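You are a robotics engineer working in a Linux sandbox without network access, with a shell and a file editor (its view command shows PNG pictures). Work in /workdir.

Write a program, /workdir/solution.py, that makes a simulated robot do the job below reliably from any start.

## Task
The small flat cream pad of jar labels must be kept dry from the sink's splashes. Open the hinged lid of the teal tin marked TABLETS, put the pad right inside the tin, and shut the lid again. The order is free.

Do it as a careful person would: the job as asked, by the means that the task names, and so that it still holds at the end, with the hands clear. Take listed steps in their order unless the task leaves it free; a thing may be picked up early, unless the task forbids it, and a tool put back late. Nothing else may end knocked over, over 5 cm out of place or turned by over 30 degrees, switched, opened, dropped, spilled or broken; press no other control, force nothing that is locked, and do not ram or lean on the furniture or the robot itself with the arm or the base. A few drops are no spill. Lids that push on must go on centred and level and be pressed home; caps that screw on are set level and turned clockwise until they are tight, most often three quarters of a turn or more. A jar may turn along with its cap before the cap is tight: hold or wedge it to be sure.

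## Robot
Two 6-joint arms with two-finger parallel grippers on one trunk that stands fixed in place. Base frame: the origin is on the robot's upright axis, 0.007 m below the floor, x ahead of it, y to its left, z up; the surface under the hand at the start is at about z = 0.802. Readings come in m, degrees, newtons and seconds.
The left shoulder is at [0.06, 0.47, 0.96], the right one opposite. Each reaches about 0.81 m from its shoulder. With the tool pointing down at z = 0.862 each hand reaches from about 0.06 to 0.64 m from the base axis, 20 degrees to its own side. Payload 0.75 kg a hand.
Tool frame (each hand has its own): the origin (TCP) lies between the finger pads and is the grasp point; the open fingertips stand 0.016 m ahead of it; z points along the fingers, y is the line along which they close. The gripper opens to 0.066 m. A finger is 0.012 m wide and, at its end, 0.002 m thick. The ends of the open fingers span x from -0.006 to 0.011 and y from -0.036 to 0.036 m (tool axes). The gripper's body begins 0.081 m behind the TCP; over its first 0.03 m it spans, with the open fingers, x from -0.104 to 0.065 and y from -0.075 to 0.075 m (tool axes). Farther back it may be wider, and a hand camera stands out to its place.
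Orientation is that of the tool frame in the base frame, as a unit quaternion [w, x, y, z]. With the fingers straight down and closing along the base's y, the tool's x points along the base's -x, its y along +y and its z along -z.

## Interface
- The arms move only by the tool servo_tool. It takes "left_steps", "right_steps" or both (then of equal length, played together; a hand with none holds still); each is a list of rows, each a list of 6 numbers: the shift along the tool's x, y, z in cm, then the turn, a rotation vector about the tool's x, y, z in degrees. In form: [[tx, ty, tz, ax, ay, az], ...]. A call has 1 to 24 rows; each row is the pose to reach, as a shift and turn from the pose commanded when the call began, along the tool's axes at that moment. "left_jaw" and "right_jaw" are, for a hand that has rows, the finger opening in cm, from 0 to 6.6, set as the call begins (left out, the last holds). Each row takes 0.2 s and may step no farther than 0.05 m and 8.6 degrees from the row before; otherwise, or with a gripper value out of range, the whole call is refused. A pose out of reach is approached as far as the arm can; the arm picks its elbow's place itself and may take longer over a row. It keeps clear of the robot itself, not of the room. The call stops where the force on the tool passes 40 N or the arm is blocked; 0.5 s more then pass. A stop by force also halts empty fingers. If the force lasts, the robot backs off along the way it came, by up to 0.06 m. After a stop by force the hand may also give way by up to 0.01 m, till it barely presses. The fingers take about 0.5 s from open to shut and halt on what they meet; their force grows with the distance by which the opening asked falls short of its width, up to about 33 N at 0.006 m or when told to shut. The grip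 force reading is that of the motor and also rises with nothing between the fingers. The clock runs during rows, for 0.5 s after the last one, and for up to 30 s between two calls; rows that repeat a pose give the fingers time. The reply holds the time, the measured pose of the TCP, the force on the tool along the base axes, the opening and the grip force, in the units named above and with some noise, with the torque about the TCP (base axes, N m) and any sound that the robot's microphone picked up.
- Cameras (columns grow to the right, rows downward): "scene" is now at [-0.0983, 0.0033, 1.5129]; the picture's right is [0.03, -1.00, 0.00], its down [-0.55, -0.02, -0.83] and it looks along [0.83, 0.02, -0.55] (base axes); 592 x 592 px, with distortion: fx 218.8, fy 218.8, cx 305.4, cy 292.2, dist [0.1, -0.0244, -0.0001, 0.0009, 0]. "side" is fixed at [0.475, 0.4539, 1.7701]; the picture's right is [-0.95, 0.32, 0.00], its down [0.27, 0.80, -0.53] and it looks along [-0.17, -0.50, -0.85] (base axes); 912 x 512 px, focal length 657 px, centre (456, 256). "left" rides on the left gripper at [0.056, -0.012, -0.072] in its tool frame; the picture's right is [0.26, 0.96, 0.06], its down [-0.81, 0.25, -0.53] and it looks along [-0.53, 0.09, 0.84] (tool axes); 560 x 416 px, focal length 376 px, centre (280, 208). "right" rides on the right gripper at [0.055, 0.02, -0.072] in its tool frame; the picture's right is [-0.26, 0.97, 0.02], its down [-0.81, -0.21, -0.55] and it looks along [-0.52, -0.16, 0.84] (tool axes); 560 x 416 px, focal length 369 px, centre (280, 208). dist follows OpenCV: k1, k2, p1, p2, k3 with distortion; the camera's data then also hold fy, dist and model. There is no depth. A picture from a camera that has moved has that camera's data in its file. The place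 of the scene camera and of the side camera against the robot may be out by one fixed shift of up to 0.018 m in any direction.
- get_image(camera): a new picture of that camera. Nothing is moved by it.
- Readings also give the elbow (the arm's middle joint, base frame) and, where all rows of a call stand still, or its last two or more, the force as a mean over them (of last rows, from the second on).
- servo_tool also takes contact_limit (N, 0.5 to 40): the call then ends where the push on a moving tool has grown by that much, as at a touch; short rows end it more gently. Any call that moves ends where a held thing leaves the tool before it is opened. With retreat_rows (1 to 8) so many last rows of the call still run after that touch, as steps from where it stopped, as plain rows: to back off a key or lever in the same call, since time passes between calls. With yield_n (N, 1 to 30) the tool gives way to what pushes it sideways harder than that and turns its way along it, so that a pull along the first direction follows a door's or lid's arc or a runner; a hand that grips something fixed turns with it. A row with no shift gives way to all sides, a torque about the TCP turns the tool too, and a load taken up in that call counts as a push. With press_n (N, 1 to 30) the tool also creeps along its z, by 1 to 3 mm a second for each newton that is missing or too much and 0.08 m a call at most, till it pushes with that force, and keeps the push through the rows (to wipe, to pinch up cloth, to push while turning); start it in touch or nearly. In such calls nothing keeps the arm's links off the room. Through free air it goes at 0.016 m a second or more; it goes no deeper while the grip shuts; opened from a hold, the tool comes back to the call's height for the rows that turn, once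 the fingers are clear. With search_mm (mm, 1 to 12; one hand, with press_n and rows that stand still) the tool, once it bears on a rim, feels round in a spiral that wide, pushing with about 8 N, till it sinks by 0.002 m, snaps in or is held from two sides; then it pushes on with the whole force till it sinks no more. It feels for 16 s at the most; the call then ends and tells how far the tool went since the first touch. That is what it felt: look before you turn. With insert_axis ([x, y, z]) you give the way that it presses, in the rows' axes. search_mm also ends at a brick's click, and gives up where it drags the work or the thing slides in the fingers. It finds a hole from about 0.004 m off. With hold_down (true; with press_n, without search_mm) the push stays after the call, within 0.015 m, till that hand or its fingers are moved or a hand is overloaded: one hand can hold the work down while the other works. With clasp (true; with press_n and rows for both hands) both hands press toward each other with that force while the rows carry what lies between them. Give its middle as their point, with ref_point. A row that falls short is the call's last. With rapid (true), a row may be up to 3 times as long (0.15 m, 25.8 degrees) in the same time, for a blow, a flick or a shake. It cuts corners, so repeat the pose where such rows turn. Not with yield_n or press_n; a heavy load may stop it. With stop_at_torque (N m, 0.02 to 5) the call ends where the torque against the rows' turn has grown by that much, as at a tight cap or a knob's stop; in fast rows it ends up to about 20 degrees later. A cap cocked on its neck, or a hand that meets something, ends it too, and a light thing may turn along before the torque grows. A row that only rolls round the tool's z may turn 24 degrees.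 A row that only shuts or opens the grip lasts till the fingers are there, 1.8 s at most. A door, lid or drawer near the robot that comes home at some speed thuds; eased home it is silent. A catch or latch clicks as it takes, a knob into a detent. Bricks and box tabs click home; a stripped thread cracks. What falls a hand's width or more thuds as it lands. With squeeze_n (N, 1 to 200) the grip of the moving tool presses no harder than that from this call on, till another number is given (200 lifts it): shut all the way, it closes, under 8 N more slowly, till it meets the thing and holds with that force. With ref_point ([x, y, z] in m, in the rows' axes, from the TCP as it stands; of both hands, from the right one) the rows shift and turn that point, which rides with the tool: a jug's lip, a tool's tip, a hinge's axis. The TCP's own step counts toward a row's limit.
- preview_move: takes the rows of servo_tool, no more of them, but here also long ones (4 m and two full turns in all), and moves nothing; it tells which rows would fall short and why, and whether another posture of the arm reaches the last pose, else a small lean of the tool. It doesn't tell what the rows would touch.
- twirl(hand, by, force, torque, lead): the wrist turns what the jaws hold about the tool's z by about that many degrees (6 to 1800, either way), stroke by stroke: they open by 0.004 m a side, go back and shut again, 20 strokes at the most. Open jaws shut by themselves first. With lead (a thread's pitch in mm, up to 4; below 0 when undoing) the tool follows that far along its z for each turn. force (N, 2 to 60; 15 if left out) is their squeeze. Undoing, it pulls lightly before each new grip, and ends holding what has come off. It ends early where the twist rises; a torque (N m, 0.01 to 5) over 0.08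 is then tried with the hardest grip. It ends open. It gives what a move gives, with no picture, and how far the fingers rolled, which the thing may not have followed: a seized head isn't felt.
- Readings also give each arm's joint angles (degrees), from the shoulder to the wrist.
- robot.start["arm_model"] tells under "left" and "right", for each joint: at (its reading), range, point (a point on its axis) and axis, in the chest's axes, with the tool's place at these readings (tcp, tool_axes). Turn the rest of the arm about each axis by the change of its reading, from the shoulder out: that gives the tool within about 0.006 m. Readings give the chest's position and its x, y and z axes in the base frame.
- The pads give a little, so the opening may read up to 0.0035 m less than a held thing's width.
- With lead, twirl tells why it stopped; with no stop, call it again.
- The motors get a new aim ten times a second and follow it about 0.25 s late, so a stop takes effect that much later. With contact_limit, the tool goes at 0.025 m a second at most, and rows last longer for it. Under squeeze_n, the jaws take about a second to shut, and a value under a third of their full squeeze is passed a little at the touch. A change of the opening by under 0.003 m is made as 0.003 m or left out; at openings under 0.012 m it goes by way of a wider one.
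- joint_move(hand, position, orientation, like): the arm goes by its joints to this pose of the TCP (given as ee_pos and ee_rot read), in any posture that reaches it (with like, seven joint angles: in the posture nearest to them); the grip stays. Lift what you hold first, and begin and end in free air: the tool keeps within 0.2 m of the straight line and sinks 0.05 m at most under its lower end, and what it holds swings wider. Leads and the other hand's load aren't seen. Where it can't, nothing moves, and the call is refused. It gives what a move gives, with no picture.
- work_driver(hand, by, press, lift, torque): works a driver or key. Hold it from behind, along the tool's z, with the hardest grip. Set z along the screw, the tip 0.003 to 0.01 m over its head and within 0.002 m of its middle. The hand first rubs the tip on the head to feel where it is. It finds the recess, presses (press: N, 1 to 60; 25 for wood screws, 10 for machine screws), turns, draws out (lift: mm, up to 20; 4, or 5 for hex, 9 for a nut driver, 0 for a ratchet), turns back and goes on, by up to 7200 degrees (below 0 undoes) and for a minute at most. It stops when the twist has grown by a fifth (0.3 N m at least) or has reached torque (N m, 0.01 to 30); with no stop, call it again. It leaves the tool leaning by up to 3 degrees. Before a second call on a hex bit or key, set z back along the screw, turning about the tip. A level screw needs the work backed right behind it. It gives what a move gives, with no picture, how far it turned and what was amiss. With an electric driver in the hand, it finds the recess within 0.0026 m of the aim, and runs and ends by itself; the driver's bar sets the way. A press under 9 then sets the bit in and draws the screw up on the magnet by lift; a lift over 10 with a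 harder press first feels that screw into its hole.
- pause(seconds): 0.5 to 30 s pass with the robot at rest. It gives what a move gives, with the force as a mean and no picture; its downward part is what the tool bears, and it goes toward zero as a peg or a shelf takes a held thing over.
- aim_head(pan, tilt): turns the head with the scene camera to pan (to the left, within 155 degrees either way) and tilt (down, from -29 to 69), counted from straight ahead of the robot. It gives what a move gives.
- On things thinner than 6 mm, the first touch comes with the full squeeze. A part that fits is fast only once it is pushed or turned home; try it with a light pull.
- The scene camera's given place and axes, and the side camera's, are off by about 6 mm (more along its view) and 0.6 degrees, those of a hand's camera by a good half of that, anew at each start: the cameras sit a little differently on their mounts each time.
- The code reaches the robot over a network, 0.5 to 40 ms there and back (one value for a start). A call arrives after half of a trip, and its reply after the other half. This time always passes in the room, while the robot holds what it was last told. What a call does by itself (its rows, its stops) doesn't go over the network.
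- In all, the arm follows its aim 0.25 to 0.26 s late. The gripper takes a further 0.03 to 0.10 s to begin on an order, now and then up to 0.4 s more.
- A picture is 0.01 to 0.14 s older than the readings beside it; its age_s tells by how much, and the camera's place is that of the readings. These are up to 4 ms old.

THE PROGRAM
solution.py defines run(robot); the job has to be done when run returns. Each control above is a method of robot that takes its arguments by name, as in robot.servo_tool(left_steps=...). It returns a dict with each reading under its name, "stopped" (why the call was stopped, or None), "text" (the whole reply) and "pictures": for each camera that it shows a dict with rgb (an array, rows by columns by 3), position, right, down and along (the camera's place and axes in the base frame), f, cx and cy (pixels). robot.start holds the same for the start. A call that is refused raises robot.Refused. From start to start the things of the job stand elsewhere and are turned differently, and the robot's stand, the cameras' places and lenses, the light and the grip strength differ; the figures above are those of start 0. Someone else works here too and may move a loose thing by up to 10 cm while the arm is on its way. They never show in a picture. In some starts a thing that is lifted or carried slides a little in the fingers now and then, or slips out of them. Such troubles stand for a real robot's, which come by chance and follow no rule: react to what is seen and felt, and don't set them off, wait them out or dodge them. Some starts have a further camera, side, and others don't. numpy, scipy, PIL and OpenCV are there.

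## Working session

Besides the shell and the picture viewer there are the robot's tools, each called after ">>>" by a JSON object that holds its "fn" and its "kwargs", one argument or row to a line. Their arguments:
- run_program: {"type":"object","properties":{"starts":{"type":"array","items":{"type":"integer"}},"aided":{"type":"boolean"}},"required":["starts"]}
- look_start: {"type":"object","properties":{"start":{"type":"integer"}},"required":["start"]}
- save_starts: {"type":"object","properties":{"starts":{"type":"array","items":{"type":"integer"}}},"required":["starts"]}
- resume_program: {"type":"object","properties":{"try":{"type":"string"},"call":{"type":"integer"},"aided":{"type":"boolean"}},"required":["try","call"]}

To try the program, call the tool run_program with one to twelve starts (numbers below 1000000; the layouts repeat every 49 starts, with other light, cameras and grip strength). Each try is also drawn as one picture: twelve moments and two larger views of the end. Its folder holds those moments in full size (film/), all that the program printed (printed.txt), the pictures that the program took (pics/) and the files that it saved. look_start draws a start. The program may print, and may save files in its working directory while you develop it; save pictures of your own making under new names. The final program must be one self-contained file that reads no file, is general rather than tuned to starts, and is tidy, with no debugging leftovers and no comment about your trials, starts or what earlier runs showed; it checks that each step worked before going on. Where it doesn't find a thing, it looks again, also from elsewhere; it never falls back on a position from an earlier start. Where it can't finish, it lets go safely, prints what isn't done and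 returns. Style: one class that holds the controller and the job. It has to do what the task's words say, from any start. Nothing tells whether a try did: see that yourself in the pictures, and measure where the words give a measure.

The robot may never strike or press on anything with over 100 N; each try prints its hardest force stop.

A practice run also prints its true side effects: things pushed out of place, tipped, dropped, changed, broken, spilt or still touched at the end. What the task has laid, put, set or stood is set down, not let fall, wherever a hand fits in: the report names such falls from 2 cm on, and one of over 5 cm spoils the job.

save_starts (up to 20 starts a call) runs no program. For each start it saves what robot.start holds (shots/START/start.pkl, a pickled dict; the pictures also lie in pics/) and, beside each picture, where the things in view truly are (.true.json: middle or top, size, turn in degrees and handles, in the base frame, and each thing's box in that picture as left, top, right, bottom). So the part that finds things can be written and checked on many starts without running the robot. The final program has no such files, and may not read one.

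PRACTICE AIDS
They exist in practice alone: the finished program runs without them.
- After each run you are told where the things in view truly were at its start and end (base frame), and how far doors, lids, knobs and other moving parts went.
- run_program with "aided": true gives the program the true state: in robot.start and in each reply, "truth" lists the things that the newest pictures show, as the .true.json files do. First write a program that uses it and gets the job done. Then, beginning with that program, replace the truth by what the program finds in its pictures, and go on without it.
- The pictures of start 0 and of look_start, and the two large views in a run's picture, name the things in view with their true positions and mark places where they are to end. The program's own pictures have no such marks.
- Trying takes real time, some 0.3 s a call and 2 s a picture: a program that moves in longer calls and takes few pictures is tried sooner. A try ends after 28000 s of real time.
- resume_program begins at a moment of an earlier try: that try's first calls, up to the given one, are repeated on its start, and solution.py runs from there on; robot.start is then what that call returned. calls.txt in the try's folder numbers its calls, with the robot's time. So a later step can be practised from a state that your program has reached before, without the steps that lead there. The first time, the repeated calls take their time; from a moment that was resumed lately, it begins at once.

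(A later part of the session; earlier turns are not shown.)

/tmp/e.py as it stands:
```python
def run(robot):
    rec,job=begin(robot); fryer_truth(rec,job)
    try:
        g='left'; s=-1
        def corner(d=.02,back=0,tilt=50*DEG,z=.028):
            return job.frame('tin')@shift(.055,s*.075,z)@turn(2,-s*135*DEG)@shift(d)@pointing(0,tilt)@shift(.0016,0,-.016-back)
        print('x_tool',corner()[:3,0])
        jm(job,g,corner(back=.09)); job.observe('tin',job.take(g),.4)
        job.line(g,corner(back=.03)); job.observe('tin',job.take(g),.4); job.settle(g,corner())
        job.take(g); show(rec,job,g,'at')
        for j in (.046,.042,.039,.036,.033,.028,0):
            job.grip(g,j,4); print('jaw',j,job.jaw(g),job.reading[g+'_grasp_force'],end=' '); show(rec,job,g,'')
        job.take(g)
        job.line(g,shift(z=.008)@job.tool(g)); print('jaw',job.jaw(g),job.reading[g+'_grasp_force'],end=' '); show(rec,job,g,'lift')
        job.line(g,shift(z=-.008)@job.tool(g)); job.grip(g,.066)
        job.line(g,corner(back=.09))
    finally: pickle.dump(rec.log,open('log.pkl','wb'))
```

```bash
cd /workdir && cat src/b_arm.py && cat src/d_plan.py
```

```text
class LabelsIntoTin:
    """The arms' controller, the estimate of the scene and the job."""

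    def __init__(self, robot):
        self.robot = robot
        self.reading = robot.start
        self.random = np.random.default_rng(0)
        self.seen = set()
        self.pad_inside = self.shut = False
        self.catch_tries = 0
        self.dbg = {}  # DEV
        self.held = {}
        self.pushing = {}

        self.x = np.zeros(UNKNOWNS)
        spread = np.full(UNKNOWNS, 0.01)
        for hand in HANDS:
            spread[OFFSETS[hand]] = np.array([1.2, 1.2, 1.5, 2, 2, 3.5]) * DEG
            spread[MOUNT[hand]] = [0.004] * 3 + [0.35 * DEG] * 3
        spread[MOUNT["scene"]] = [0.008] * 3 + [0.6 * DEG] * 3
        self.x[COUNTER] = 0.91
        self.P = np.diag(spread ** 2)

        self.bracket = {hand: np.linalg.inv(self.read_tool(hand))
                        @ self.camera_frame(robot.start["pictures"][hand]) for hand in HANDS}
        self.lead = {hand: np.zeros(6) for hand in HANDS}
        self.friction = {hand: np.ones(6) for hand in HANDS}
        self.friction_doubt = {hand: np.tile(np.diag([DEG ** 2, 0.1]), (6, 1, 1)) for hand in HANDS}
        self.command = {hand: self.read_joints(hand) - self.dead_band(self.read_joints(hand))[0]
                        for hand in HANDS}

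    # ---------------------------------------------------------------- arms

    def read_tool(self, hand):
        """The tool's frame as the motors read it."""
        angles = np.delete(self.reading[f"{hand}_joint angles"], 2) * DEG
        angles[[0, 3, 5]] *= -SIDE[hand]
        tool = forward(hand, angles + [0, ARM_CRANK, -ARM_CRANK, 0, 0, 0])
        tool[:3, 3] = self.reading[f"{hand}_ee_pos"]
        return tool

    def read_joints(self, hand):
        return inverse(hand, self.read_tool(hand))

    def joints(self, hand):
        """Where the joints truly are, as far as the cameras have shown."""
        return self.read_joints(hand) + self.x[OFFSETS[hand]]

    def tool(self, hand):
        return forward(hand, self.joints(hand))

    def jaw(self, hand):
        return self.reading[f"{hand}_gripper_width"]

    @staticmethod
    def dead_band(q):
        """How far each joint sags off its command, and half the play that friction leaves it."""
        reach = UPPER_ARM * np.sin(q[1]) + FOREARM * np.sin(q[1] + q[2])
        return (np.array([0, 4.8 * (reach - 0.22), 0, 0, 0, 0]) * DEG,
                np.array([0.15, 0.2 + 2.1 * reach, 0.45, 0.3, 0.12, 0.12]) * DEG)

    def learn_friction(self, hand, travel):
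        """Correct each joint's believed command and friction by where a free move ended."""
        q = self.read_joints(hand)
        sag, play = self.dead_band(q)
        lag = play * self.lead[hand]
        surprise = q - (self.command[hand] + sag - self.friction[hand] * lag)
        change = np.zeros((6, 2))
        for j, doubt in enumerate(self.friction_doubt[hand]):
            doubt[0, 0] += DEG ** 2 * (0.002 + min(travel, 0.5))
            slope = np.array([1, -lag[j]])
            noise = 0.07 * DEG + 2 * play[j] * (abs(self.lead[hand][j]) < 1)
            gain = doubt @ slope / (slope @ doubt @ slope + noise ** 2)
            change[j] = gain * surprise[j]
            doubt -= np.outer(gain, slope @ doubt)
        self.command[hand] = self.command[hand] + change[:, 0]
        self.friction[hand] = np.clip(self.friction[hand] + change[:, 1], 0.3, 2)

    def lose_command(self, hand):
        """After the robot has changed its command by itself, take the measured pose for it."""
        self.command[hand] = self.read_joints(hand)
        self.lead[hand] = np.zeros(6)
        self.friction_doubt[hand][:, 0, 0] += (3 * DEG) ** 2
        self.pushing.pop(hand, None)

    def aim(self, hand):
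        """Where a move begins: at the arm's pose or, while it pushes, at its last goal."""
        return self.pushing.get(hand, self.read_joints(hand)) + self.x[OFFSETS[hand]]

    def commands(self, hand, path, moving):
        """The commands that make up for the joints' sag, and for their friction if they are to move."""
        path = path - self.x[OFFSETS[hand]]
        commands = [self.command[hand]]
        for before, q in zip(path, path[1:]):
            self.lead[hand] = moving * np.clip(self.lead[hand] + (q - before) / (0.04 * DEG), -1, 1)
            sag, play = self.dead_band(q)
            commands.append(q - sag + self.friction[hand] * play * self.lead[hand])
        return commands

    def drive(self, goals, step=0.035, free=True, steady=None, **options):
        """Move each hand named in goals through its true joint angles. False if the move was stopped."""
        starts = {hand: self.tool(hand) for hand in goals}
        path = subdivide(np.stack([[self.aim(hand), *goals[hand]] for hand in goals], 1),
                         step, min(6 * DEG, 250 * DEG * step))
        commands = np.stack([self.commands(hand, path[:, i], hand != steady) for i, hand in enumerate(goals)], 1)
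        done = self.send(list(goals), subdivide(commands, 0.048, 8.3 * DEG)[1:], **options)

        for hand, start in starts.items():
            moved, turned = distance(start, self.tool(hand))
            travel = moved + 0.2 * turned
            self.loosen(OFFSETS[hand], JOINT_DRIFT * np.sqrt(min(travel + 0.01, 0.5)))
            self.pushing.pop(hand, None)
            if done and free:
                self.learn_friction(hand, travel)
            elif done:
                self.pushing[hand] = goals[hand][-1] - self.x[OFFSETS[hand]]
        return done

    def send(self, hands, commands, jaws=None, **options):
        """Play joint commands (rows by hands) through servo_tool."""
        options.update({f"{hand}_jaw": round(100 * jaw, 2) for hand, jaw in (jaws or {}).items()})
        for first in range(0, len(commands), 24):
            for hand, chunk in zip(hands, np.swapaxes(commands[first:first + 24], 0, 1)):
                steps = np.linalg.inv(forward(hand, self.command[hand])) @ forward(hand, chunk)
                turns = Rotation.from_matrix(steps[:, :3, :3]).as_rotvec(degrees=True)
                options[f"{hand}_steps"] = np.c_[100 * steps[:, :3, 3], turns].tolist()
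                self.command[hand] = chunk[-1]
            self.reading = self.robot.servo_tool(**options)
            if self.reading["stopped"]:
                for hand in hands:
                    self.lose_command(hand)
                return False
        return True

    def grip(self, hand, jaw, rows=3, **options):
        """Set the fingers' opening with the arm at rest."""
        self.send([hand], np.tile(self.command[hand], (rows, 1, 1)), {hand: jaw}, **options)

    def line(self, hand, goal, step=0.01, **options):
        """Move the tool straight to a frame."""
        start = forward(hand, self.aim(hand))
        count = int(distance(start, goal)[0] / 0.02) + 1
        tools = forward(hand, np.linspace(self.aim(hand), inverse(hand, goal), count + 1)[1:])
        tools[:, :3, 3] = np.linspace(start[:3, 3], goal[:3, 3], count + 1)[1:]
        return self.drive({hand: inverse(hand, tools)}, step, **options)

    def settle(self, hand, goal, tolerance=0.001):
        """Correct the tool's pose until it is on the goal; gives the distance left."""
        for _ in range(4):
            moved, turned = distance(self.tool(hand), goal)
            if moved < tolerance and turned < 10 * tolerance or not self.line(hand, goal):
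                break
        return distance(self.tool(hand), goal)[0]


    # ---------------------------------------------------------------- planning

    def room(self):
        """The counter, the sink, the space left to the tap, the fryer, its two handles and the trunk."""
        return [block(self.frame("fryer"), *bounds) for bounds in ROOM] + [block(np.eye(4), *TRUNK)]

    def loose_pad(self):
        """The pad while it lies on the counter."""
        lying = not (self.held or self.pad_inside)
        return [block(self.frame("pad"), PAD_CORNERS.min(0), PAD_CORNERS.max(0))] * lying

    def tin_body(self):
        return [block(self.frame("tin"), BODY_CORNERS.min(0), BODY_CORNERS.max(0))]

    def tin_walls(self):
        x, y = TIN_DEPTH / 2, TIN_WIDTH / 2
        return [block(self.frame("tin") @ turn(2, angle), low, (x, y, TIN_HEIGHT))
                for angle in (0, np.pi) for low in ((x - TIN_WALL, -y, 0), (-x, y - TIN_WALL, 0))]

    def tin_lid(self, angle):
        """The lid and its tab at an angle."""
        return [block(self.lid_frame(angle), part.min(0), part.max(0)) for part in (LID_CORNERS, TAB_CORNERS)]

    def tin(self):
        return self.tin_body() + self.tin_lid(self.x[LID])

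    def space(self, hand, q, jaw, boxes, other=None):
        """How far an arm keeps from the room, the given boxes and the other arm."""
        balls = arm_balls(hand, q, jaw, self.held.get(hand))
        others = arm_balls(OTHER[hand], home(OTHER[hand]) if other is None else other, JAW_OPEN)
        return np.minimum(clearance(balls, self.room() + boxes), apart(balls, others) - 0.015)

    def margin(self, hand, q, jaw, boxes, other=None, wanted=0.01):
        """What the worst of some poses (trials by poses) lacks of the wanted space or of the joints' range."""
        margin = 0.1 * ease(q).min(1) - 0.1 * (np.abs(np.diff(q, axis=1)) > np.pi / 2).any((1, 2))
        usable = margin > 0
        lack = (self.space(hand, q[usable], jaw, boxes, other) - wanted).clip(None, 0)
        margin[usable] = np.minimum(margin[usable] - 0.008, 0) + lack.min(1) + 0.2 * lack.mean(1)
        margin[~usable] -= 0.06
        return margin

    @staticmethod
    def comfort(q):
        """A small bonus for a bent elbow and wrist, where the arm is stiffer and feels better."""
        return 0.005 * (np.minimum(q[..., 2] - 75 * DEG, 0) + 2 * np.minimum(q[..., 4] - 30 * DEG, 0)).min(1)

    def best(self, rate, low, high, count=1500, enough=np.inf):
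        """The best rating in a range of parameters, and those parameters, by differential evolution."""
        trials = self.random.uniform(low, high, (count, len(low)))
        scores, rounds = rate(trials), 7 * len(low)
        for size in np.linspace(count / 30 + 20, 20, rounds).astype(int):
            order = np.argsort(-scores)[:size]
            trials, scores = trials[order], scores[order]
            if scores[0] > enough or scores[0] - scores[-1] < 1e-4:
                break
            leader, a, b = (trials[self.random.integers(top, size=size)] for top in (size // 6, size, size))
            step = self.random.uniform(0.4, 0.9, (size, 1)) * (leader - trials + a - b)
            children = (trials + step * (self.random.random(step.shape) < 0.85)).clip(low, high)
            rated = rate(children)
            trials, scores = np.where((rated > scores)[:, None], children, trials), np.maximum(rated, scores)
        return scores.max(), trials[scores.argmax()]

    def choose(self, plan, task):
        """The hand that has the better plan for a task, and that plan; a hand that is out already is preferred."""
        plans = {hand: plan(hand) for hand in HANDS}
        hand = max(HANDS, key=lambda hand: plans[hand][0] - 0.0015 * self.parked(hand))
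        self.note(task, hand, [round(1e3 * float(p[0])) for p in plans.values()], plans[hand][1:])  # DEV
        if plans[hand][0] < -0.025:
            raise Trouble(f"no hand can {task}")
        return hand, *plans[hand][1:]

    def parked(self, hand):
        return np.abs(self.joints(hand) - home(hand)).max() < 8 * DEG

    def park(self, hand):
        if not self.parked(hand):
            self.travel(hand, home(hand), 0.035)

    def route(self, hand, start, goal, wanted):
        """A short joint path that keeps clear of everything, by the wanted space where its ends allow it."""
        def space(q):
            return self.space(hand, q, self.jaw(hand), self.tin() + self.loose_pad(), self.joints(OTHER[hand]))

        def paths(p):
            path = start + (goal - start) * np.c_[0 * p[:, 0], p[:, :2], 0 * p[:, 0] + 1][..., None]
            path[:, 1:3, :3] += p[:, 2:].reshape(-1, 2, 3)
            path[:, 1:3] = path[:, 1:3].clip(JOINT_LOW, JOINT_HIGH)
            return path

        def poses(path):
            return np.concatenate([np.linspace(path[:, i], path[:, i + 1], count, False, axis=1)
                                   for i, count in enumerate((7, 14, 7))], 1)

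        def rate(p):
            q = poses(paths(p))
            tips = forward(hand, q)[..., :3, 3]
            way = np.linalg.norm(tips[:, :, None] - forward(hand, ends)[:, :3, 3], axis=-1)
            lack = (space(q) - np.minimum((at_ends + 0.2 * way).min(-1), wanted)).clip(None, 0)
            detour = np.linalg.norm(np.diff(tips, axis=1), axis=-1).sum(1) - way[:, 0, 1]
            return lack.min(1) + lack.mean(1) - 0.02 * detour

        ends = np.array([start, goal])
        at_ends, p = space(ends), np.r_[0.25, 0.75, np.zeros(6)]
        if rate(p[None])[0] < -0.003:
            p = self.best(rate, [0, 0.7] + [-0.4] * 6, [0.3, 1] + [0.4] * 6, 120, -0.003)[1]
        path = paths(p[None])
        if space(poses(path)).min() < min(0.004, at_ends.min() - 0.003):
            raise Trouble(f"the {hand} arm found no free way")
        return path[0, 1:]

    def travel(self, hand, goal, wanted=0.025):
        """Take an arm through free air to joint angles."""
        for _ in range(3):
            self.check_grip(hand)
            path = self.route(hand, self.joints(hand), goal, wanted)
            if self.drive({hand: path}, 0.02 if hand in self.held else 0.035):
                return
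        raise Trouble(f"the {hand} arm was stopped on its way")

    def viewpoint(self, hand, thing, near):
        """Joint angles near the given ones at which the hand's camera sees all of a thing."""
        corners = np.vstack(self.parts(thing, None, self.x)[:2])
        middle = (corners.min(0) + corners.max(0)) / 2
        reach = 0.16 + np.linalg.norm(corners - middle, axis=1).max()
        screens = self.room()[3:] + self.tin_walls() + self.tin_lid(self.x[LID])

        def joints(p):
            eyes = shift(*middle) @ pointing(*p.T[:3]) @ shift(z=-reach * p[:, 3]) @ turn(0, -10 * DEG)
            return inverse(hand, eyes @ np.linalg.inv(self.bracket[hand]))[:, None], eyes[:, None, :3, 3]

        def rate(p):
            q, eyes = joints(p)
            score = self.margin(hand, q, JAW_OPEN, self.tin(), self.joints(OTHER[hand]), 0.05)
            if thing == "pad":
                rays = np.linspace(corners[4:], eyes, 30, axis=2)
                score -= 0.05 * (clearance((rays, 0.003), screens) < 0).mean(1)
            return score - 0.004 * np.linalg.norm(q[:, 0] - near, axis=1) - 0.01 * p[:, 3]

        steep = (0, 0.7) if thing == "pad" else (0.4, 1.05)
        p = self.best(rate, [-np.pi, steep[0], -np.pi, 1], [np.pi, steep[1], np.pi, 1.6], 600)[1]
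        return joints(p[None])[0][0, 0].clip(JOINT_LOW, JOINT_HIGH)
```

```bash
cd /workdir && cat tools/e_lid_vhold.txt
```

```text
    # ---------------------------------------------------------------- the catch

    @staticmethod
    def lever(p, twist):
        """Tools twisted about the lower fingertip's foremost corner, and how far they rise under the tab."""
        flip, sense, heading, slope, roll, across = columns(p)
        flip, sense = np.copysign(1, flip), np.copysign(1, sense)
        tool = turn(0, sense * twist) @ pointing(np.pi + heading, np.pi / 2 - slope, flip * np.pi / 2 + roll)
        pad = carry(tool, mirrored(FINGER_PAD + [0, JAW_OPEN / 2, 0], -flip))
        corner = lowest(pad, 0)
        x, y, z = columns(pad - corner[..., None, :])
        covered = (x < TAB_END - LID_EDGE + 0.001) & (np.abs(y + across[..., None]) < TAB_WIDTH / 2)
        return shift(y=across) @ shift(*columns(-corner)) @ tool, np.where(covered, z, -0.01).max(-1)

    def prying(self, p, twist=0.0):
        """Tools whose lower finger lies under the tab, with its tip on the front wall."""
        height = HINGE[2] + 0.001 - self.lever(p, 0)[1]
        return self.frame("tin") @ shift(TIN_DEPTH / 2, 0, height) @ self.lever(p, twist)[0]

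    def plan_pry(self, hand):
        def rate(p):
            tool, twisted = shift(z=-0.007) @ self.prying(p), self.prying(p, TWIST)
            q = inverse(hand, np.stack([tool @ shift(z=-0.04), tool, twisted, shift(z=0.025) @ twisted], 1))
            rubbing = clearance(arm_balls(hand, q[:, 1:3], JAW_OPEN), self.tin_body()).min(1)
            low, high = self.lever(p, 0)[1], self.lever(p, TWIST)[1]
            return (self.margin(hand, q, JAW_OPEN, self.loose_pad()) + self.comfort(q)
                    + 3 * np.minimum(rubbing, 0) + 3 * np.minimum(high - low - 0.005, 0)
                    - 0.5 * np.abs(low - 0.004) - 0.2 * np.abs(p[:, 5]))

        return self.best(rate, [-1, -1, -1.25, 0, -0.5, -0.012], [1, 1, 1.25, 0.7, 0.5, 0.012], 800)

    def holding(self, p):
        """Tools with one fingertip on the lid by the hinge and the other finger behind the tin."""
        across, heading, tilt, roll, jaw = columns(p)
        tool = pointing(heading, tilt, roll)
        ahead = np.copysign(1, tool[..., 0, 1] + tool[..., 2, 1])
        finger = carry(shift(y=jaw / 2), FINGER_BALLS[:, :3])
        front, rear = (carry(tool, mirrored(finger, side)) for side in (ahead, -ahead))
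        foot, hook = lowest(front), lowest(rear)
        edge = np.where(rear[..., 2] < foot[..., 2:] + 0.001, rear[..., 0], -0.1).max(-1)
        corner = np.stack([edge, (foot + hook)[..., 1] / 2, foot[..., 2]], -1)
        return (self.lid_frame(0) @ shift(0.001, across, LID_THICKNESS) @ shift(*columns(-corner)) @ tool,
                foot - corner, hook - corner)

    def plan_hold(self, hand, other):
        def rate(p):
            tool, foot, hook = self.holding(p)
            q = inverse(hand, np.stack([tool, self.beside(tool, -0.014, 0.004), self.beside(tool, -0.014, 0.035)], 1))
            fit = (np.abs(foot[:, 0] - 0.011) + np.abs(hook[:, 2] + 0.011)
                   + 0.3 * np.abs(hook[:, 0]) + 0.1 * np.abs(hook[:, 1]))
            return (self.margin(hand, q, 0.03, self.loose_pad(), other) + 2 * self.comfort(q)
                    - 0.1 * np.abs(p[:, 0]) - fit)

        return self.best(rate, [-0.035, -2.4, 0, -np.pi, 0.012], [0.035, 2.4, 1.2, np.pi, 0.04])

    def beside(self, tool, ahead, up):
        """Tools shifted towards the tin's front and upward."""
        return shift(*self.frame("tin")[:3, :3] @ [ahead, 0, up]) @ tool

    def plan_release(self, hand):
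        score, pry = self.plan_pry(hand)
        if score < -0.03:
            return score, pry, None
        holding, hold = self.plan_hold(OTHER[hand], inverse(hand, self.prying(pry)))
        return score + holding, pry, hold

    def release_catch(self):
        """Pry the tab up with one finger while the other hand holds the tin down by its hinge."""
        def prying(ahead, up, twist=0.0):
            return self.beside(self.prying(pry, twist), ahead, up)

        def holding(ahead, up):
            return self.beside(self.holding(hold)[0], ahead, up)

        hand, pry, hold = self.choose(self.plan_release, "release the catch")
        holder, front = OTHER[hand], self.frame("tin")[:3, 0]
        self.park(hand)
        self.inspect(holder, "tin", inverse(holder, holding(0, 0)))
        self.travel(holder, inverse(holder, holding(-0.014, 0.035)))
        self.inspect(hand, "tin", inverse(hand, prying(0, 0)))
        self.travel(hand, inverse(hand, prying(0, -0.004) @ shift(z=-0.04)))
        self.look(hand, "tin")
        self.look(holder, "tin")
        self.settle(hand, prying(0.005, -0.006))
        self.grip(holder, hold[4])
        self.settle(holder, holding(-0.012, 0.004))
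        self.line(holder, holding(0.001, 0.002), 0.005)
        self.line(holder, holding(0.002, -0.003), 0.005, free=False)
        self.line(hand, prying(0.003, 0.004), 0.005, free=False)
        self.probe('set', {hand: prying(0, 0), holder: holding(0, 0)})  # DEV
        tip = np.array([0, -np.sign(pry[0]) * JAW_OPEN / 2, FINGERTIP])
        for effort, twist, up in ((0.5, 0, 0.004), (1, 0, 0.004), (1, TWIST / 2, 0.004), (1, TWIST, 0.004),
                                  (1, TWIST, 0.014), (0, TWIST, 0.02)):
            if not twist:
                held = self.joints(holder)
            lever = inverse(hand, prying(0.002 * (1 - effort), up, twist))
            goals = {hand: [lever + deflection(lever, tip, -16 * effort * front)],
                     holder: [held + deflection(held, 0.012 * UP, effort * (16 * front - 18 * UP))]}
            if not self.drive(goals, 0.006, free=False):
                break
            self.probe((effort, round(twist / DEG), up), {hand: prying(0, 0, twist), holder: holding(0, 0)})  # DEV
        self.withdraw(holder, holding(-0.014, 0.035))
        self.withdraw(hand, prying(0.004, 0.022))
        self.withdraw(hand, prying(0.005, -0.004))
        self.withdraw(hand, prying(0, -0.004) @ shift(z=-0.04))
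        self.touched_tin(10 * DEG)
        self.grip(holder, JAW_OPEN)
        self.park(holder)
        self.inspect(hand, "tin")

    def withdraw(self, hand, goal):
        """Move the tool off what it touches, also if that sets off a stop."""
        if not any(self.line(hand, goal) for _ in range(3)):
            raise Trouble(f"the {hand} arm is held up")

    def touched_tin(self, angle):
        """Allow for the tin having shifted, with its lid now at about this angle."""
        self.x[LID] = angle
        self.forget(LID, 8 * DEG)
        self.suppose("tin", self.frame("tin"))

    # ---------------------------------------------------------------- the lid

    def widest(self):
        """How far to open the lid: past upright as far as the fryer lets it."""
        angles = np.linspace(90 * DEG, LID_OPEN, 9)
        points = carry(self.lid_frame(angles), grid((40, 65, 90, 113), range(-75, 76, 15), (5,), 0)[:, :3])
        return angles[clearance((points, 0), self.room()) > 0].max(initial=angles[0])

    def swinging(self, p, first, last):
        """Tools on the way in, at the lid as one finger swings it, and on the way out; and the lid's angles."""
        share = np.linspace(0, 1, 10)
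        angle, sense = first + share * (last - first), np.sign(last - first)
        flip, reach, across, slack = columns(p[:, None, :4])
        flip = np.copysign(1, flip)
        deeper = np.clip((angle - first - 8 * DEG) / (18 * DEG), 0, 1) if sense > 0 else 1
        tip = (shift(reach + deeper * (reach.clip(0, 0.098) - reach),
                     across + deeper * (across.clip(-0.06, 0.06) - across))
               @ turn(1, angle) @ pointing(*columns(p[:, None, 4:7] + share[:, None] * p[:, None, 7:]))
               @ shift(*-FINGER[0].mean(0) * [1, 0, 1]))
        finger = carry(tip, mirrored(FINGER_BALLS[:, :3], flip))
        rise = np.where(under_lid(finger) > -0.002, sense * finger[..., 2], 0).max(-1)
        face = 0 if sense > 0 else LID_THICKNESS
        tools = shift(z=face - sense * rise) @ tip @ shift(y=-flip * JAW_OPEN / 2)
        inside, away = shift(z=-sense * slack) @ tools[:, :1], shift(z=-sense * 0.015) @ tools[:, -1:]
        way_in = shift(*columns(-inside[..., :2, 2] * np.array([[0.035], [0.012]]))) @ inside
        angle = np.r_[[first] * 3, angle, last]
        return self.lid_frame(angle) @ np.concatenate([way_in, inside, tools, away], 1), angle

    def plan_swing(self, hand, first, last):
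        def rate(p):
            tools, angle = self.swinging(p, first, last)
            q = inverse(hand, tools)
            angle[3:-1] += np.sign(last - first) * 6 * DEG
            boxes = self.tin_body() + self.tin_lid(angle) + self.loose_pad()
            wanted = np.r_[0.01, [0.004] * 3, [0.008] * 10]
            return (self.margin(hand, q, JAW_OPEN, boxes, wanted=wanted) + 0.5 * self.comfort(q)
                    + 2 * np.minimum(under_lid(p[:, 1:3]) - 0.008, 0)
                    + 0.05 * np.minimum(p[:, 1] - 0.098, 0) - 0.0005 * np.abs(p[:, 7:]).sum(1))

        return self.best(rate, [-1, 0.06, -0.07, 0.003, -np.pi, 0, -np.pi, -0.7, -0.7, -0.7],
                         [1, 0.12, 0.07, 0.02, np.pi, 1.6, np.pi, 0.7, 0.7, 0.7], 2500)

    def swing(self, last):
        """Swing the lid to an angle with one finger."""
        def tools():
            return self.swinging(p[None], self.x[LID], last)[0][0]

        hand, p = self.choose(lambda hand: self.plan_swing(hand, self.x[LID], last), "swing the lid")
        self.park(OTHER[hand])
        self.inspect(hand, "tin", inverse(hand, tools()[0]))
        self.travel(hand, inverse(hand, tools()[0]))
        self.look(hand, "tin")
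        self.settle(hand, tools()[1], 0.0015)
        self.drive({hand: inverse(hand, tools()[2:-2])}, 0.01, free=False)
        self.line(hand, tools()[-2], 0.004, free=False)
        self.probe('swung', {hand: tools()[-2]})  # DEV
        self.withdraw(hand, tools()[-1])
        self.touched_tin(last)
        self.inspect(hand, "tin")

    def pressing(self, p, angle=0.0):
        """Tools whose shut fingertips stand on the lid."""
        reach, across, heading, tilt, roll = columns(p)
        return (self.lid_frame(angle) @ shift(reach, across, LID_THICKNESS) @ turn(1, angle)
                @ standing(pointing(heading, tilt, roll)))

    def plan_press(self, hand):
        def rate(p):
            q = inverse(hand, shift(z=np.array([0, 0.04])) @ self.pressing(p)[:, None])
            return (self.margin(hand, q, 0, self.loose_pad()) + 2 * self.comfort(q)
                    + 0.1 * (p[:, 0] - 0.098) - 0.03 * np.abs(p[:, 1]) - 0.003 * p[:, 3] ** 2)

        return self.best(rate, [0.06, -0.06, -np.pi, 0, -np.pi], [0.098, 0.06, np.pi, 1.1, np.pi], 800)

    def press_home(self):
        """Press the lid down into its catch."""
        hand, p = self.choose(self.plan_press, "press the lid")
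        self.park(OTHER[hand])
        if self.parked(hand):
            self.inspect(hand, "tin", inverse(hand, self.pressing(p)))
        self.travel(hand, inverse(hand, shift(z=0.04) @ self.pressing(p, self.x[LID])))
        self.look(hand, "tin")
        self.grip(hand, 0)
        self.settle(hand, shift(z=0.008) @ self.pressing(p, self.x[LID]), 0.002)
        q = inverse(hand, self.pressing(p))
        for force in range(5, 31, 5):
            done = self.drive({hand: [q + deflection(q, FINGERTIP * UP, -force * UP)]}, 0.004, free=False)
            clicked = "click" in self.reading["text"]
            self.probe(force, {hand: self.pressing(p)})  # DEV
            if clicked or not done:
                break
        self.withdraw(hand, shift(z=0.04) @ self.pressing(p))
        self.grip(hand, JAW_OPEN)
        self.touched_tin(DEG)
        self.inspect(hand, "tin")
        self.shut = self.x[LID] < (1.5 if clicked else 0.8) * DEG
```

```bash
cd /workdir && cat src/f_pad.py src/g_job.py tools/dev.py e.py
```

```text
    # ---------------------------------------------------------------- the pad

    @staticmethod
    def grasping(p):
        """Tools, in the pad's frame, that take it across its width."""
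        flip, tilt, along = columns(p)
        return shift(along) @ standing(pointing(0, tilt, np.pi * (flip > 0)))

    @staticmethod
    def above(tool, way):
        """Tools drawn back from the pad: first upward, then also along their fingers."""
        back = 0.55 * np.maximum(way - 0.01, 0)
        return shift(z=way - back) @ tool @ shift(z=-back)

    def laying(self, p):
        """Frames of the pad just above the tablets."""
        x, y, yaw, pitch, roll, hover = columns(p)
        pad = turn(2, yaw) @ turn(1, pitch) @ turn(0, roll)
        height = np.maximum(0.002 - lowest(carry(pad, PAD_CORNERS))[..., 2], 0.013 * hover)
        return self.frame("tin") @ shift(x, y, TABLETS_TOP + height) @ pad

    def spot(self, p):
        """Frames of the pad on the counter."""
        x, y, yaw = columns(p)
        return self.frame("fryer") @ shift(x, y) @ turn(2, yaw)

    def rate_grasp(self, hand, pad, grasp, lid):
        q = inverse(hand, self.above((pad @ self.grasping(grasp))[:, None], np.array([0.01, 0.05])))
        return self.margin(hand, q, JAW_OPEN, self.tin_body() + self.tin_lid(lid), wanted=0.008) + 0.3 * self.comfort(q)

    @staticmethod
    def rate_hold(grasp):
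        """A small bonus for upright fingers near the pad's middle."""
        return -0.002 * grasp[:, 1] ** 4 - 4 * grasp[:, 2] ** 2

    def rate_laying(self, hand, grasp, p, lid):
        pad = self.laying(p)
        q = inverse(hand, shift(z=np.array([0, 0.025, 0.05])) @ (pad @ self.grasping(grasp))[:, None])
        corners = np.abs(carry(np.linalg.inv(self.frame("tin")) @ pad, PAD_CORNERS))[..., :2]
        inside = ([TIN_DEPTH / 2, TIN_WIDTH / 2] - corners).min((1, 2)) - TIN_WALL
        fall = pad[:, 2, 3] - self.x[COUNTER] - TABLETS_TOP
        return (self.margin(hand, q, JAW_LOOSE, self.tin_walls() + self.tin_lid(lid), wanted=0.008)
                + 0.3 * self.comfort(q) + np.minimum(inside - 0.007, 0) + 0.1 * np.minimum(inside - 0.016, 0)
                - 0.1 * fall + 2 * np.minimum(0.016 - fall, 0) + self.rate_hold(grasp))

    def plan_transfer(self, hand, lid, from_here=True):
        """A grasp and a place in the tin; unless from_here, wherever the pad may have to lie for it."""
        def rate(p):
            score = self.rate_laying(hand, p[:, :3], p[:, 3:], lid)
            return score + self.rate_grasp(hand, self.frame("pad"), p[:, :3], lid) if from_here else score

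        return self.best(rate, -np.r_[GRASP_RANGE, LAYING_RANGE], np.r_[GRASP_RANGE, LAYING_RANGE], 4000)

    def plan_relay(self, hand, takers):
        """A grasp and a spot on the counter from where one of the takers' plans will work."""
        def rate(p):
            pad, grasp = self.spot(p[:, 3:]), p[:, :3]
            free = clearance((carry(pad, PAD_BALLS[:, :3]), PAD_BALLS[:, 3]), self.tin_body())
            return (self.rate_grasp(hand, self.frame("pad"), grasp, self.x[LID]) + self.rate_hold(grasp)
                    + self.rate_grasp(hand, pad, grasp, self.x[LID]) + np.minimum(free - 0.015, 0)
                    + self.rate_grasp(taker, pad, plan[:3], self.widest()) + score
                    - 0.005 * distance(pad, self.frame("pad"))[0])

        plans = []
        for taker, (score, plan) in takers.items():
            plans.append(self.best(rate, [*-GRASP_RANGE, -0.225, -0.16, -np.pi], [*GRASP_RANGE, -0.06, 0.15, np.pi], 3000))
        return max(plans, key=lambda plan: plan[0])

    def check_grip(self, hand):
        if hand in self.held and abs(self.jaw(hand) - PAD_SIZE[1]) > 0.006:
            del self.held[hand]
            raise Trouble("the pad isn't between the fingers")

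    def pick(self, hand, grasp):
        """Take the pad off the counter."""
        def tool(way):
            return self.above(self.frame("pad") @ self.grasping(grasp), way)

        self.inspect(hand, "pad", inverse(hand, tool(0)))
        self.travel(hand, inverse(hand, tool(0.05)))
        self.look(hand, "pad")
        self.line(hand, tool(0.014))
        self.look(hand, "pad")
        self.settle(hand, tool(0.009), 0.0015)
        self.line(hand, shift(z=-0.001) @ tool(0), 0.005, free=False)
        self.probe('down', {hand: tool(0)})  # DEV
        self.grip(hand, 0, 6, squeeze_n=SQUEEZE)
        self.probe('grip', {hand: tool(0)})  # DEV
        self.held[hand] = np.linalg.inv(self.grasping(grasp))
        for way in (0.01, 0.05):
            self.check_grip(hand)
            self.withdraw(hand, tool(way))

    def lay(self, hand, place):
        """Set the pad down at the frame that place gives."""
        def tool(up):
            return shift(z=up) @ place() @ grasp

        grasp = np.linalg.inv(self.held[hand])
        self.travel(hand, inverse(hand, tool(0.05)), 0.02)
        self.look(hand, "tin")
        self.settle(hand, tool(0.04), 0.002)
        self.check_grip(hand)
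        self.line(hand, tool(0), 0.007, free=False)
        self.probe('lay', {hand: tool(0)})  # DEV
        self.grip(hand, JAW_LOOSE)
        del self.held[hand]
        self.suppose("pad", place())
        self.withdraw(hand, tool(0.05))
        self.grip(hand, JAW_OPEN, 1, squeeze_n=200)

    def relay(self):
        """If the pad lies badly for its way into the tin, move it to a better spot first."""
        direct = max(self.plan_transfer(hand, self.widest())[0] for hand in HANDS)
        if direct > -0.009:
            return
        takers = {hand: self.plan_transfer(hand, self.widest(), False) for hand in HANDS}
        score, p, hand = max(((*self.plan_relay(hand, takers), hand) for hand in HANDS), key=lambda plan: plan[0])
        self.note('relay', round(1e3 * direct), round(1e3 * score), hand, p)  # DEV
        if score > max(direct + 0.003, -0.03):
            self.park(OTHER[hand])
            self.pick(hand, p[:3])
            self.lay(hand, lambda: shift(z=0.001) @ self.spot(p[3:]))
            self.inspect(hand, "pad")

    def transfer(self):
        """Put the pad into the open tin."""
        hand, p = self.choose(lambda hand: self.plan_transfer(hand, self.x[LID]), "put the pad into the tin")
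        self.park(OTHER[hand])
        self.inspect(hand, "tin", inverse(hand, self.laying(p[3:]) @ self.grasping(p[:3])))
        self.pick(hand, p[:3])
        self.lay(hand, lambda: self.laying(p[3:]))
        self.pad_inside = True
        self.inspect(hand, "pad")

    # ---------------------------------------------------------------- the job

    def prepare(self):
        """Learn how the hands' cameras sit from the fingers in their pictures, and clear the head's view."""
        for hand in HANDS:
            picture = self.robot.start["pictures"][hand]
            self.observe("fingers", dict(picture, camera=hand, joints=self.read_joints(hand), jaw=self.jaw(hand)), 0.4)
            self.line(hand, forward(hand, home(hand)), 0.035)

    def survey(self):
        """Find the things with the head's camera, then look at them more closely."""
        things = ["fryer", "tin"] + ["pad"] * (not self.pad_inside)
        for pan, tilt in ((5, 45), (25, 35), (-15, 55)):
            self.robot.aim_head(pan=pan, tilt=tilt)
            view = self.take("scene")
            while things and self.locate(things[0], view):
                things.pop(0)
            if not things:
                break
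        if "fryer" not in self.seen:
            raise Trouble("the counter wasn't found")
        self.seek("tin")
        if not self.pad_inside or self.x[LID] > 60 * DEG:
            self.seek("pad")

    def seek(self, thing):
        """Look for a thing with the hands' cameras: where it was seen last, in the tin, all over the counter."""
        places = [(self.frame(thing), self.pad_inside)] * (thing in self.seen)
        places += [(self.frame("tin"), True)] * (thing == "pad" and bool(self.x[LID] > 60 * DEG))
        places += [(self.frame("fryer") @ shift(-0.15, y), False) for y in (0.12, -0.02, -0.16)]
        for place, inside in places:
            if thing == "pad":
                self.pad_inside = inside
            self.suppose(thing, place)
            hand = "left" if place[1, 3] > -0.04 else "right"
            self.park(OTHER[hand])
            with suppress(Trouble):
                return self.inspect(hand, thing)
        raise Trouble(f"the {thing} wasn't found")

    def carry_on(self):
        """Do what is left of the job, going by where the pad and the lid are."""
        if not self.pad_inside:
            self.repeat(self.release_catch, lambda: self.x[LID] > 2.5 * DEG, "the catch holds")
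            self.relay()
            self.repeat(lambda: self.swing(self.widest()), lambda: self.x[LID] > self.widest() - 8 * DEG,
                        "the lid doesn't stay open")
            self.transfer()
        self.repeat(lambda: self.swing(4 * DEG), lambda: self.x[LID] < 15 * DEG, "the lid doesn't come down")
        self.repeat(self.press_home, lambda: self.shut, "the lid doesn't go home")

    @staticmethod
    def repeat(step, worked, complaint):
        for _ in range(3):
            if not worked():
                step()
        if not worked():
            raise Trouble(complaint)

    def back_off(self):
        """Put down what is held, and take both hands away."""
        for hand in HANDS:
            with suppress(Trouble, self.robot.Refused):
                if hand in self.held:
                    self.lay(hand, lambda: self.frame("pad"))
            with suppress(Trouble, self.robot.Refused):
                if not self.parked(hand):
                    self.held.pop(hand, None)
                    self.grip(hand, JAW_OPEN, squeeze_n=200)
                    self.park(hand)

    def work(self):
        self.prepare()
        for _ in range(3):
            try:
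                self.survey()
                self.carry_on()
            except (Trouble, self.robot.Refused) as trouble:
                print(f"Trouble: {trouble}.")
                self.note('TROUBLE', trouble)  # DEV
            self.back_off()
            if self.shut:
                return
        print("Not done:", "the lid isn't shut." if self.pad_inside else "the pad isn't in the tin.")


import pickle, time
np.set_printoptions(precision=4, suppress=True, linewidth=170)
class Rec:
    def __init__(s, robot):
        s.r = robot; s.start = robot.start; s.log = [robot.start]; s.Refused = robot.Refused; s.truth = {}; s.see(robot.start)
    def see(s, r):
        for t in (r.get('truth') or []):
            if isinstance(t, dict): s.truth[t['name']] = t
    def __getattr__(s, name):
        def f(**k):
            r = getattr(s.r, name)(**k); s.see(r); s.log.append(dict(r, _call=(name, k)))
            if r.get('stopped'): open('fits.txt', 'a').write(f"{len(s.log) - 1} STOP {r['stopped'][:70]} {r['left_force']} {r['right_force']}\n")
            for l in r.get('text', '').split('\n'):
                if 'sound' in l.lower() or 'heard' in l.lower(): open('fits.txt', 'a').write(f"{len(s.log) - 1} {l}\n")
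            return r
        return f
    def tin(s):
        t = s.truth['tablets tin']; l = s.truth['tablets tin lid']
        return np.array([*t['centre'][:2], np.radians(t['yaw'] - 90), np.radians(l['now']), t['foot_top_z'][0]])
    def pad(s):
        t = s.truth['pad of jar labels']; return np.array([*t['centre'][:2], np.radians(t['yaw'])])
def draw(job, d):
    thing, view, x, points, found, miss, clarity = d
    im = (255 * (view['rgb'][:, :, ::-1] / 255.) ** .7).astype('u1').copy(); k = 1; o = np.zeros(2)
    if view['camera'] == 'scene':
        k = 1 if thing == 'fryer' else 4; o = points.mean(0) - np.array([280, 208]) / k
        im = cv2.warpAffine(im, np.array([[k, 0, -k * o[0]], [0, k, -k * o[1]]]), (560, 416), flags=cv2.INTER_CUBIC)
    for X in job.parts(thing, view, x)[:3]:
        cv2.polylines(im, [cv2.convexHull(((job.project(view, x, X)[0].clip(-4000, 4000) - o) * k * 16).astype('i4'))], True, (0, 0, 255), 1, cv2.LINE_AA, 4)
    for q, m, c in zip((found - o) * k, miss, clarity):
        if c > 0: cv2.circle(im, tuple(q.round().astype(int)), 1, (0, 255, 0) if abs(m) < 1.6 else (255, 0, 255), -1)
    return im
def note(job, what, *a):
    n = len(job.robot.log) - 1
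    if what == 'observe':
        thing, cam, share, x, shares = a; d = job.dbg.get(x.tobytes()); job.dbg = {}
        s = f'{n} {thing}/{cam} {shares}'
        if thing == 'fingers': s += ' mount %s' % np.round(x[MOUNT[cam]][:3] * 1000, 1)
        else:
            s += ' at %.3f %.3f %.0f z0 %.3f lid %.1f' % (*x[PLACE[thing]][:2], x[PLACE[thing]][2] / DEG, x[COUNTER], x[LID] / DEG)
            if cam in HANDS and d:
                rel = lambda x: (np.linalg.inv(job.frame(thing, x)) @ job.view_tool(d[1], x))[:3, 3]
                s += ' rel %s' % np.round((rel(x) - rel(job.x)) * 1000)
        job.last = s; job.im = d and draw(job, d)
        if not hasattr(job, 'offline'):
            open('fits.txt', 'a').write(s + '\n')
            if d: cv2.imwrite(f'fit_{n:03d}_{thing}_{cam}.jpg', job.im)
    elif not hasattr(job, 'offline'): open('fits.txt', 'a').write(' '.join(map(str, (n, what, *a))) + '\n')
LabelsIntoTin.note = note
def probe(job, tag, goals):
    rec = job.robot; F = job.frame('tin')[:3, :3].T; I = lambda v: ','.join('%.0f' % a for a in v); s = ''
    for h, T in goals.items(): s += f" {h[0]} {I(F @ (job.tool(h) - T)[:3, 3] * 1000)} F {I(F @ job.reading[h + '_force'])} w {job.jaw(h) * 1000:.1f}"
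    if rec.truth:
        rec.see(rec.r.get_image(camera='scene')); rec.log.append(dict(_call=('probe', 0))); t = rec.truth['tablets tin']
        s += f" | tin {t['centre']} {t['yaw']} {t.get('tilt', '')} lid {rec.truth['tablets tin lid']['now']}"
    job.note(tag, s)
LabelsIntoTin.probe = probe
def run(robot):
    rec = Rec(robot); t0 = time.time(); c0 = time.process_time()
    try: LabelsIntoTin(rec).work()
    finally:
        pickle.dump(rec.log, open('log.pkl', 'wb')); open('fits.txt', 'a').write('%d calls %.0f s cpu %.0f\n' % (len(rec.log), time.time() - t0, time.process_time() - c0))
def st(job,h,T):
    rec=job.robot; rec.see(rec.r.get_image(camera='scene')); t=rec.truth['tablets tin']; F=job.frame('tin')[:3,:3].T
    d=F@(job.tool(h)-T)[:3,3]*1000; f=F@job.reading[h+'_force']; g=F@job.reading[OTHER[h]+'_force']
    return '[%.0f,%.0f F%.0f,%.0f/%.0f t%s L%s]'%(d[0],d[2],f[0],f[2],g[2],t['tilt'],abs(rec.truth['tablets tin lid']['now']))
def opener(job,p,h,x0,tw=0):
    flip,side,yaw=columns(p); flare=np.where(flip>0,19.7,15.7)*DEG
    flare=np.where(pointing(np.pi,.5,np.pi*(flip>0))[...,2,0]>0,19.7,15.7)*DEG
    tool=pointing(np.pi,flare+np.arctan2(.004,h),np.pi*(flip>0))
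    c=lowest(carry(tool,FINGER[0]*[1,0,1]),0)
    return job.frame('tin')@shift(.064,0,.0535)@turn(2,yaw)@turn(0,side)@turn(1,tw)@shift(x0-.009,0,-h)@shift(*columns(-c))@tool
def work(job):
    job.prepare(); job.survey(); rec=job.robot; hand,holder='left','right'
    for h,x0,tw,pull,P in ((.010,.002,0,10,28),(.028,0,4,0,20),(.028,0,4,8,28)):
        def rate(p):
            T=opener(job,p,h,x0); q=inverse(hand,np.stack([T,job.beside(T,.012,.02)],1))
            return job.margin(hand,q,.05,[],wanted=.006)+job.comfort(q)-.02*(p[:,1:]**2).sum(1)
        sc,p=job.best(rate,[-1,-.4,-.1],[1,.4,.1],500); pose=lambda x=0,z=0,tw=0: job.beside(opener(job,p,h,x0,tw*DEG),x,z)
        def rate(b):
            q=inverse(holder,shift(z=np.array([0,.03]))@job.pressing(b)[:,None])
            return job.margin(holder,q,0,[],inverse(hand,pose()))+2*job.comfort(q)-.003*b[:,3]**2
        s2,b=job.best(rate,[.007,0,-np.pi,0,-np.pi],[.007,0,np.pi,1.1,np.pi],800); print(h,tw,pull,P,round(1e3*sc),round(1e3*s2),p.round(2))
        job.inspect(holder,'tin',inverse(holder,job.pressing(b))); job.travel(holder,inverse(holder,shift(z=.03)@job.pressing(b))); job.look(holder,'tin')
        job.inspect(hand,'tin',inverse(hand,pose())); job.grip(hand,.05); job.travel(hand,inverse(hand,pose(.012,.04))); job.look(hand,'tin')
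        job.line(hand,pose(.006)); job.look(hand,'tin'); job.settle(hand,pose(.003),.0015)
        job.grip(holder,0); job.settle(holder,shift(z=.006)@job.pressing(b),.0015); qb=inverse(holder,job.pressing(b))
        job.drive({holder:[qb+deflection(qb,FINGERTIP*UP,-P*UP)]},.004,free=False)
        job.line(hand,pose(-.001),.004,free=False); job.grip(hand,0,4); print('  w%.1f'%(1e3*job.jaw(hand)),st(job,hand,pose()),end='')
        front=job.frame('tin')[:3,0]
        for lift in (0,4,8,12,16,20):
            q=inverse(hand,pose(0,0,tw))
            ok=job.drive({hand:[q+deflection(q,(FINGERTIP-h)*UP,pull*front+lift*UP)]},.004,free=False)
            print(st(job,hand,pose(0,0,tw)),end='' if ok else 'STOP')
            if rec.tin()[3]>2.4*DEG or rec.truth['tablets tin']['tilt']>3 or not ok: break
        print(); job.take(hand)
        job.line(hand,pose(0,.003),.004); job.grip(hand,.05); job.withdraw(holder,shift(z=.04)@job.pressing(b)); job.withdraw(hand,pose(.012,.04)); job.grip(holder,JAW_OPEN); job.grip(hand,JAW_OPEN); job.touched_tin(0)
        job.inspect(hand,'tin')
        if rec.tin()[3]>DEG: job.press_home()
LabelsIntoTin.work=work
LabelsIntoTin.look=lambda job,h,t: job.observe(t,job.take(h),.45)
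```

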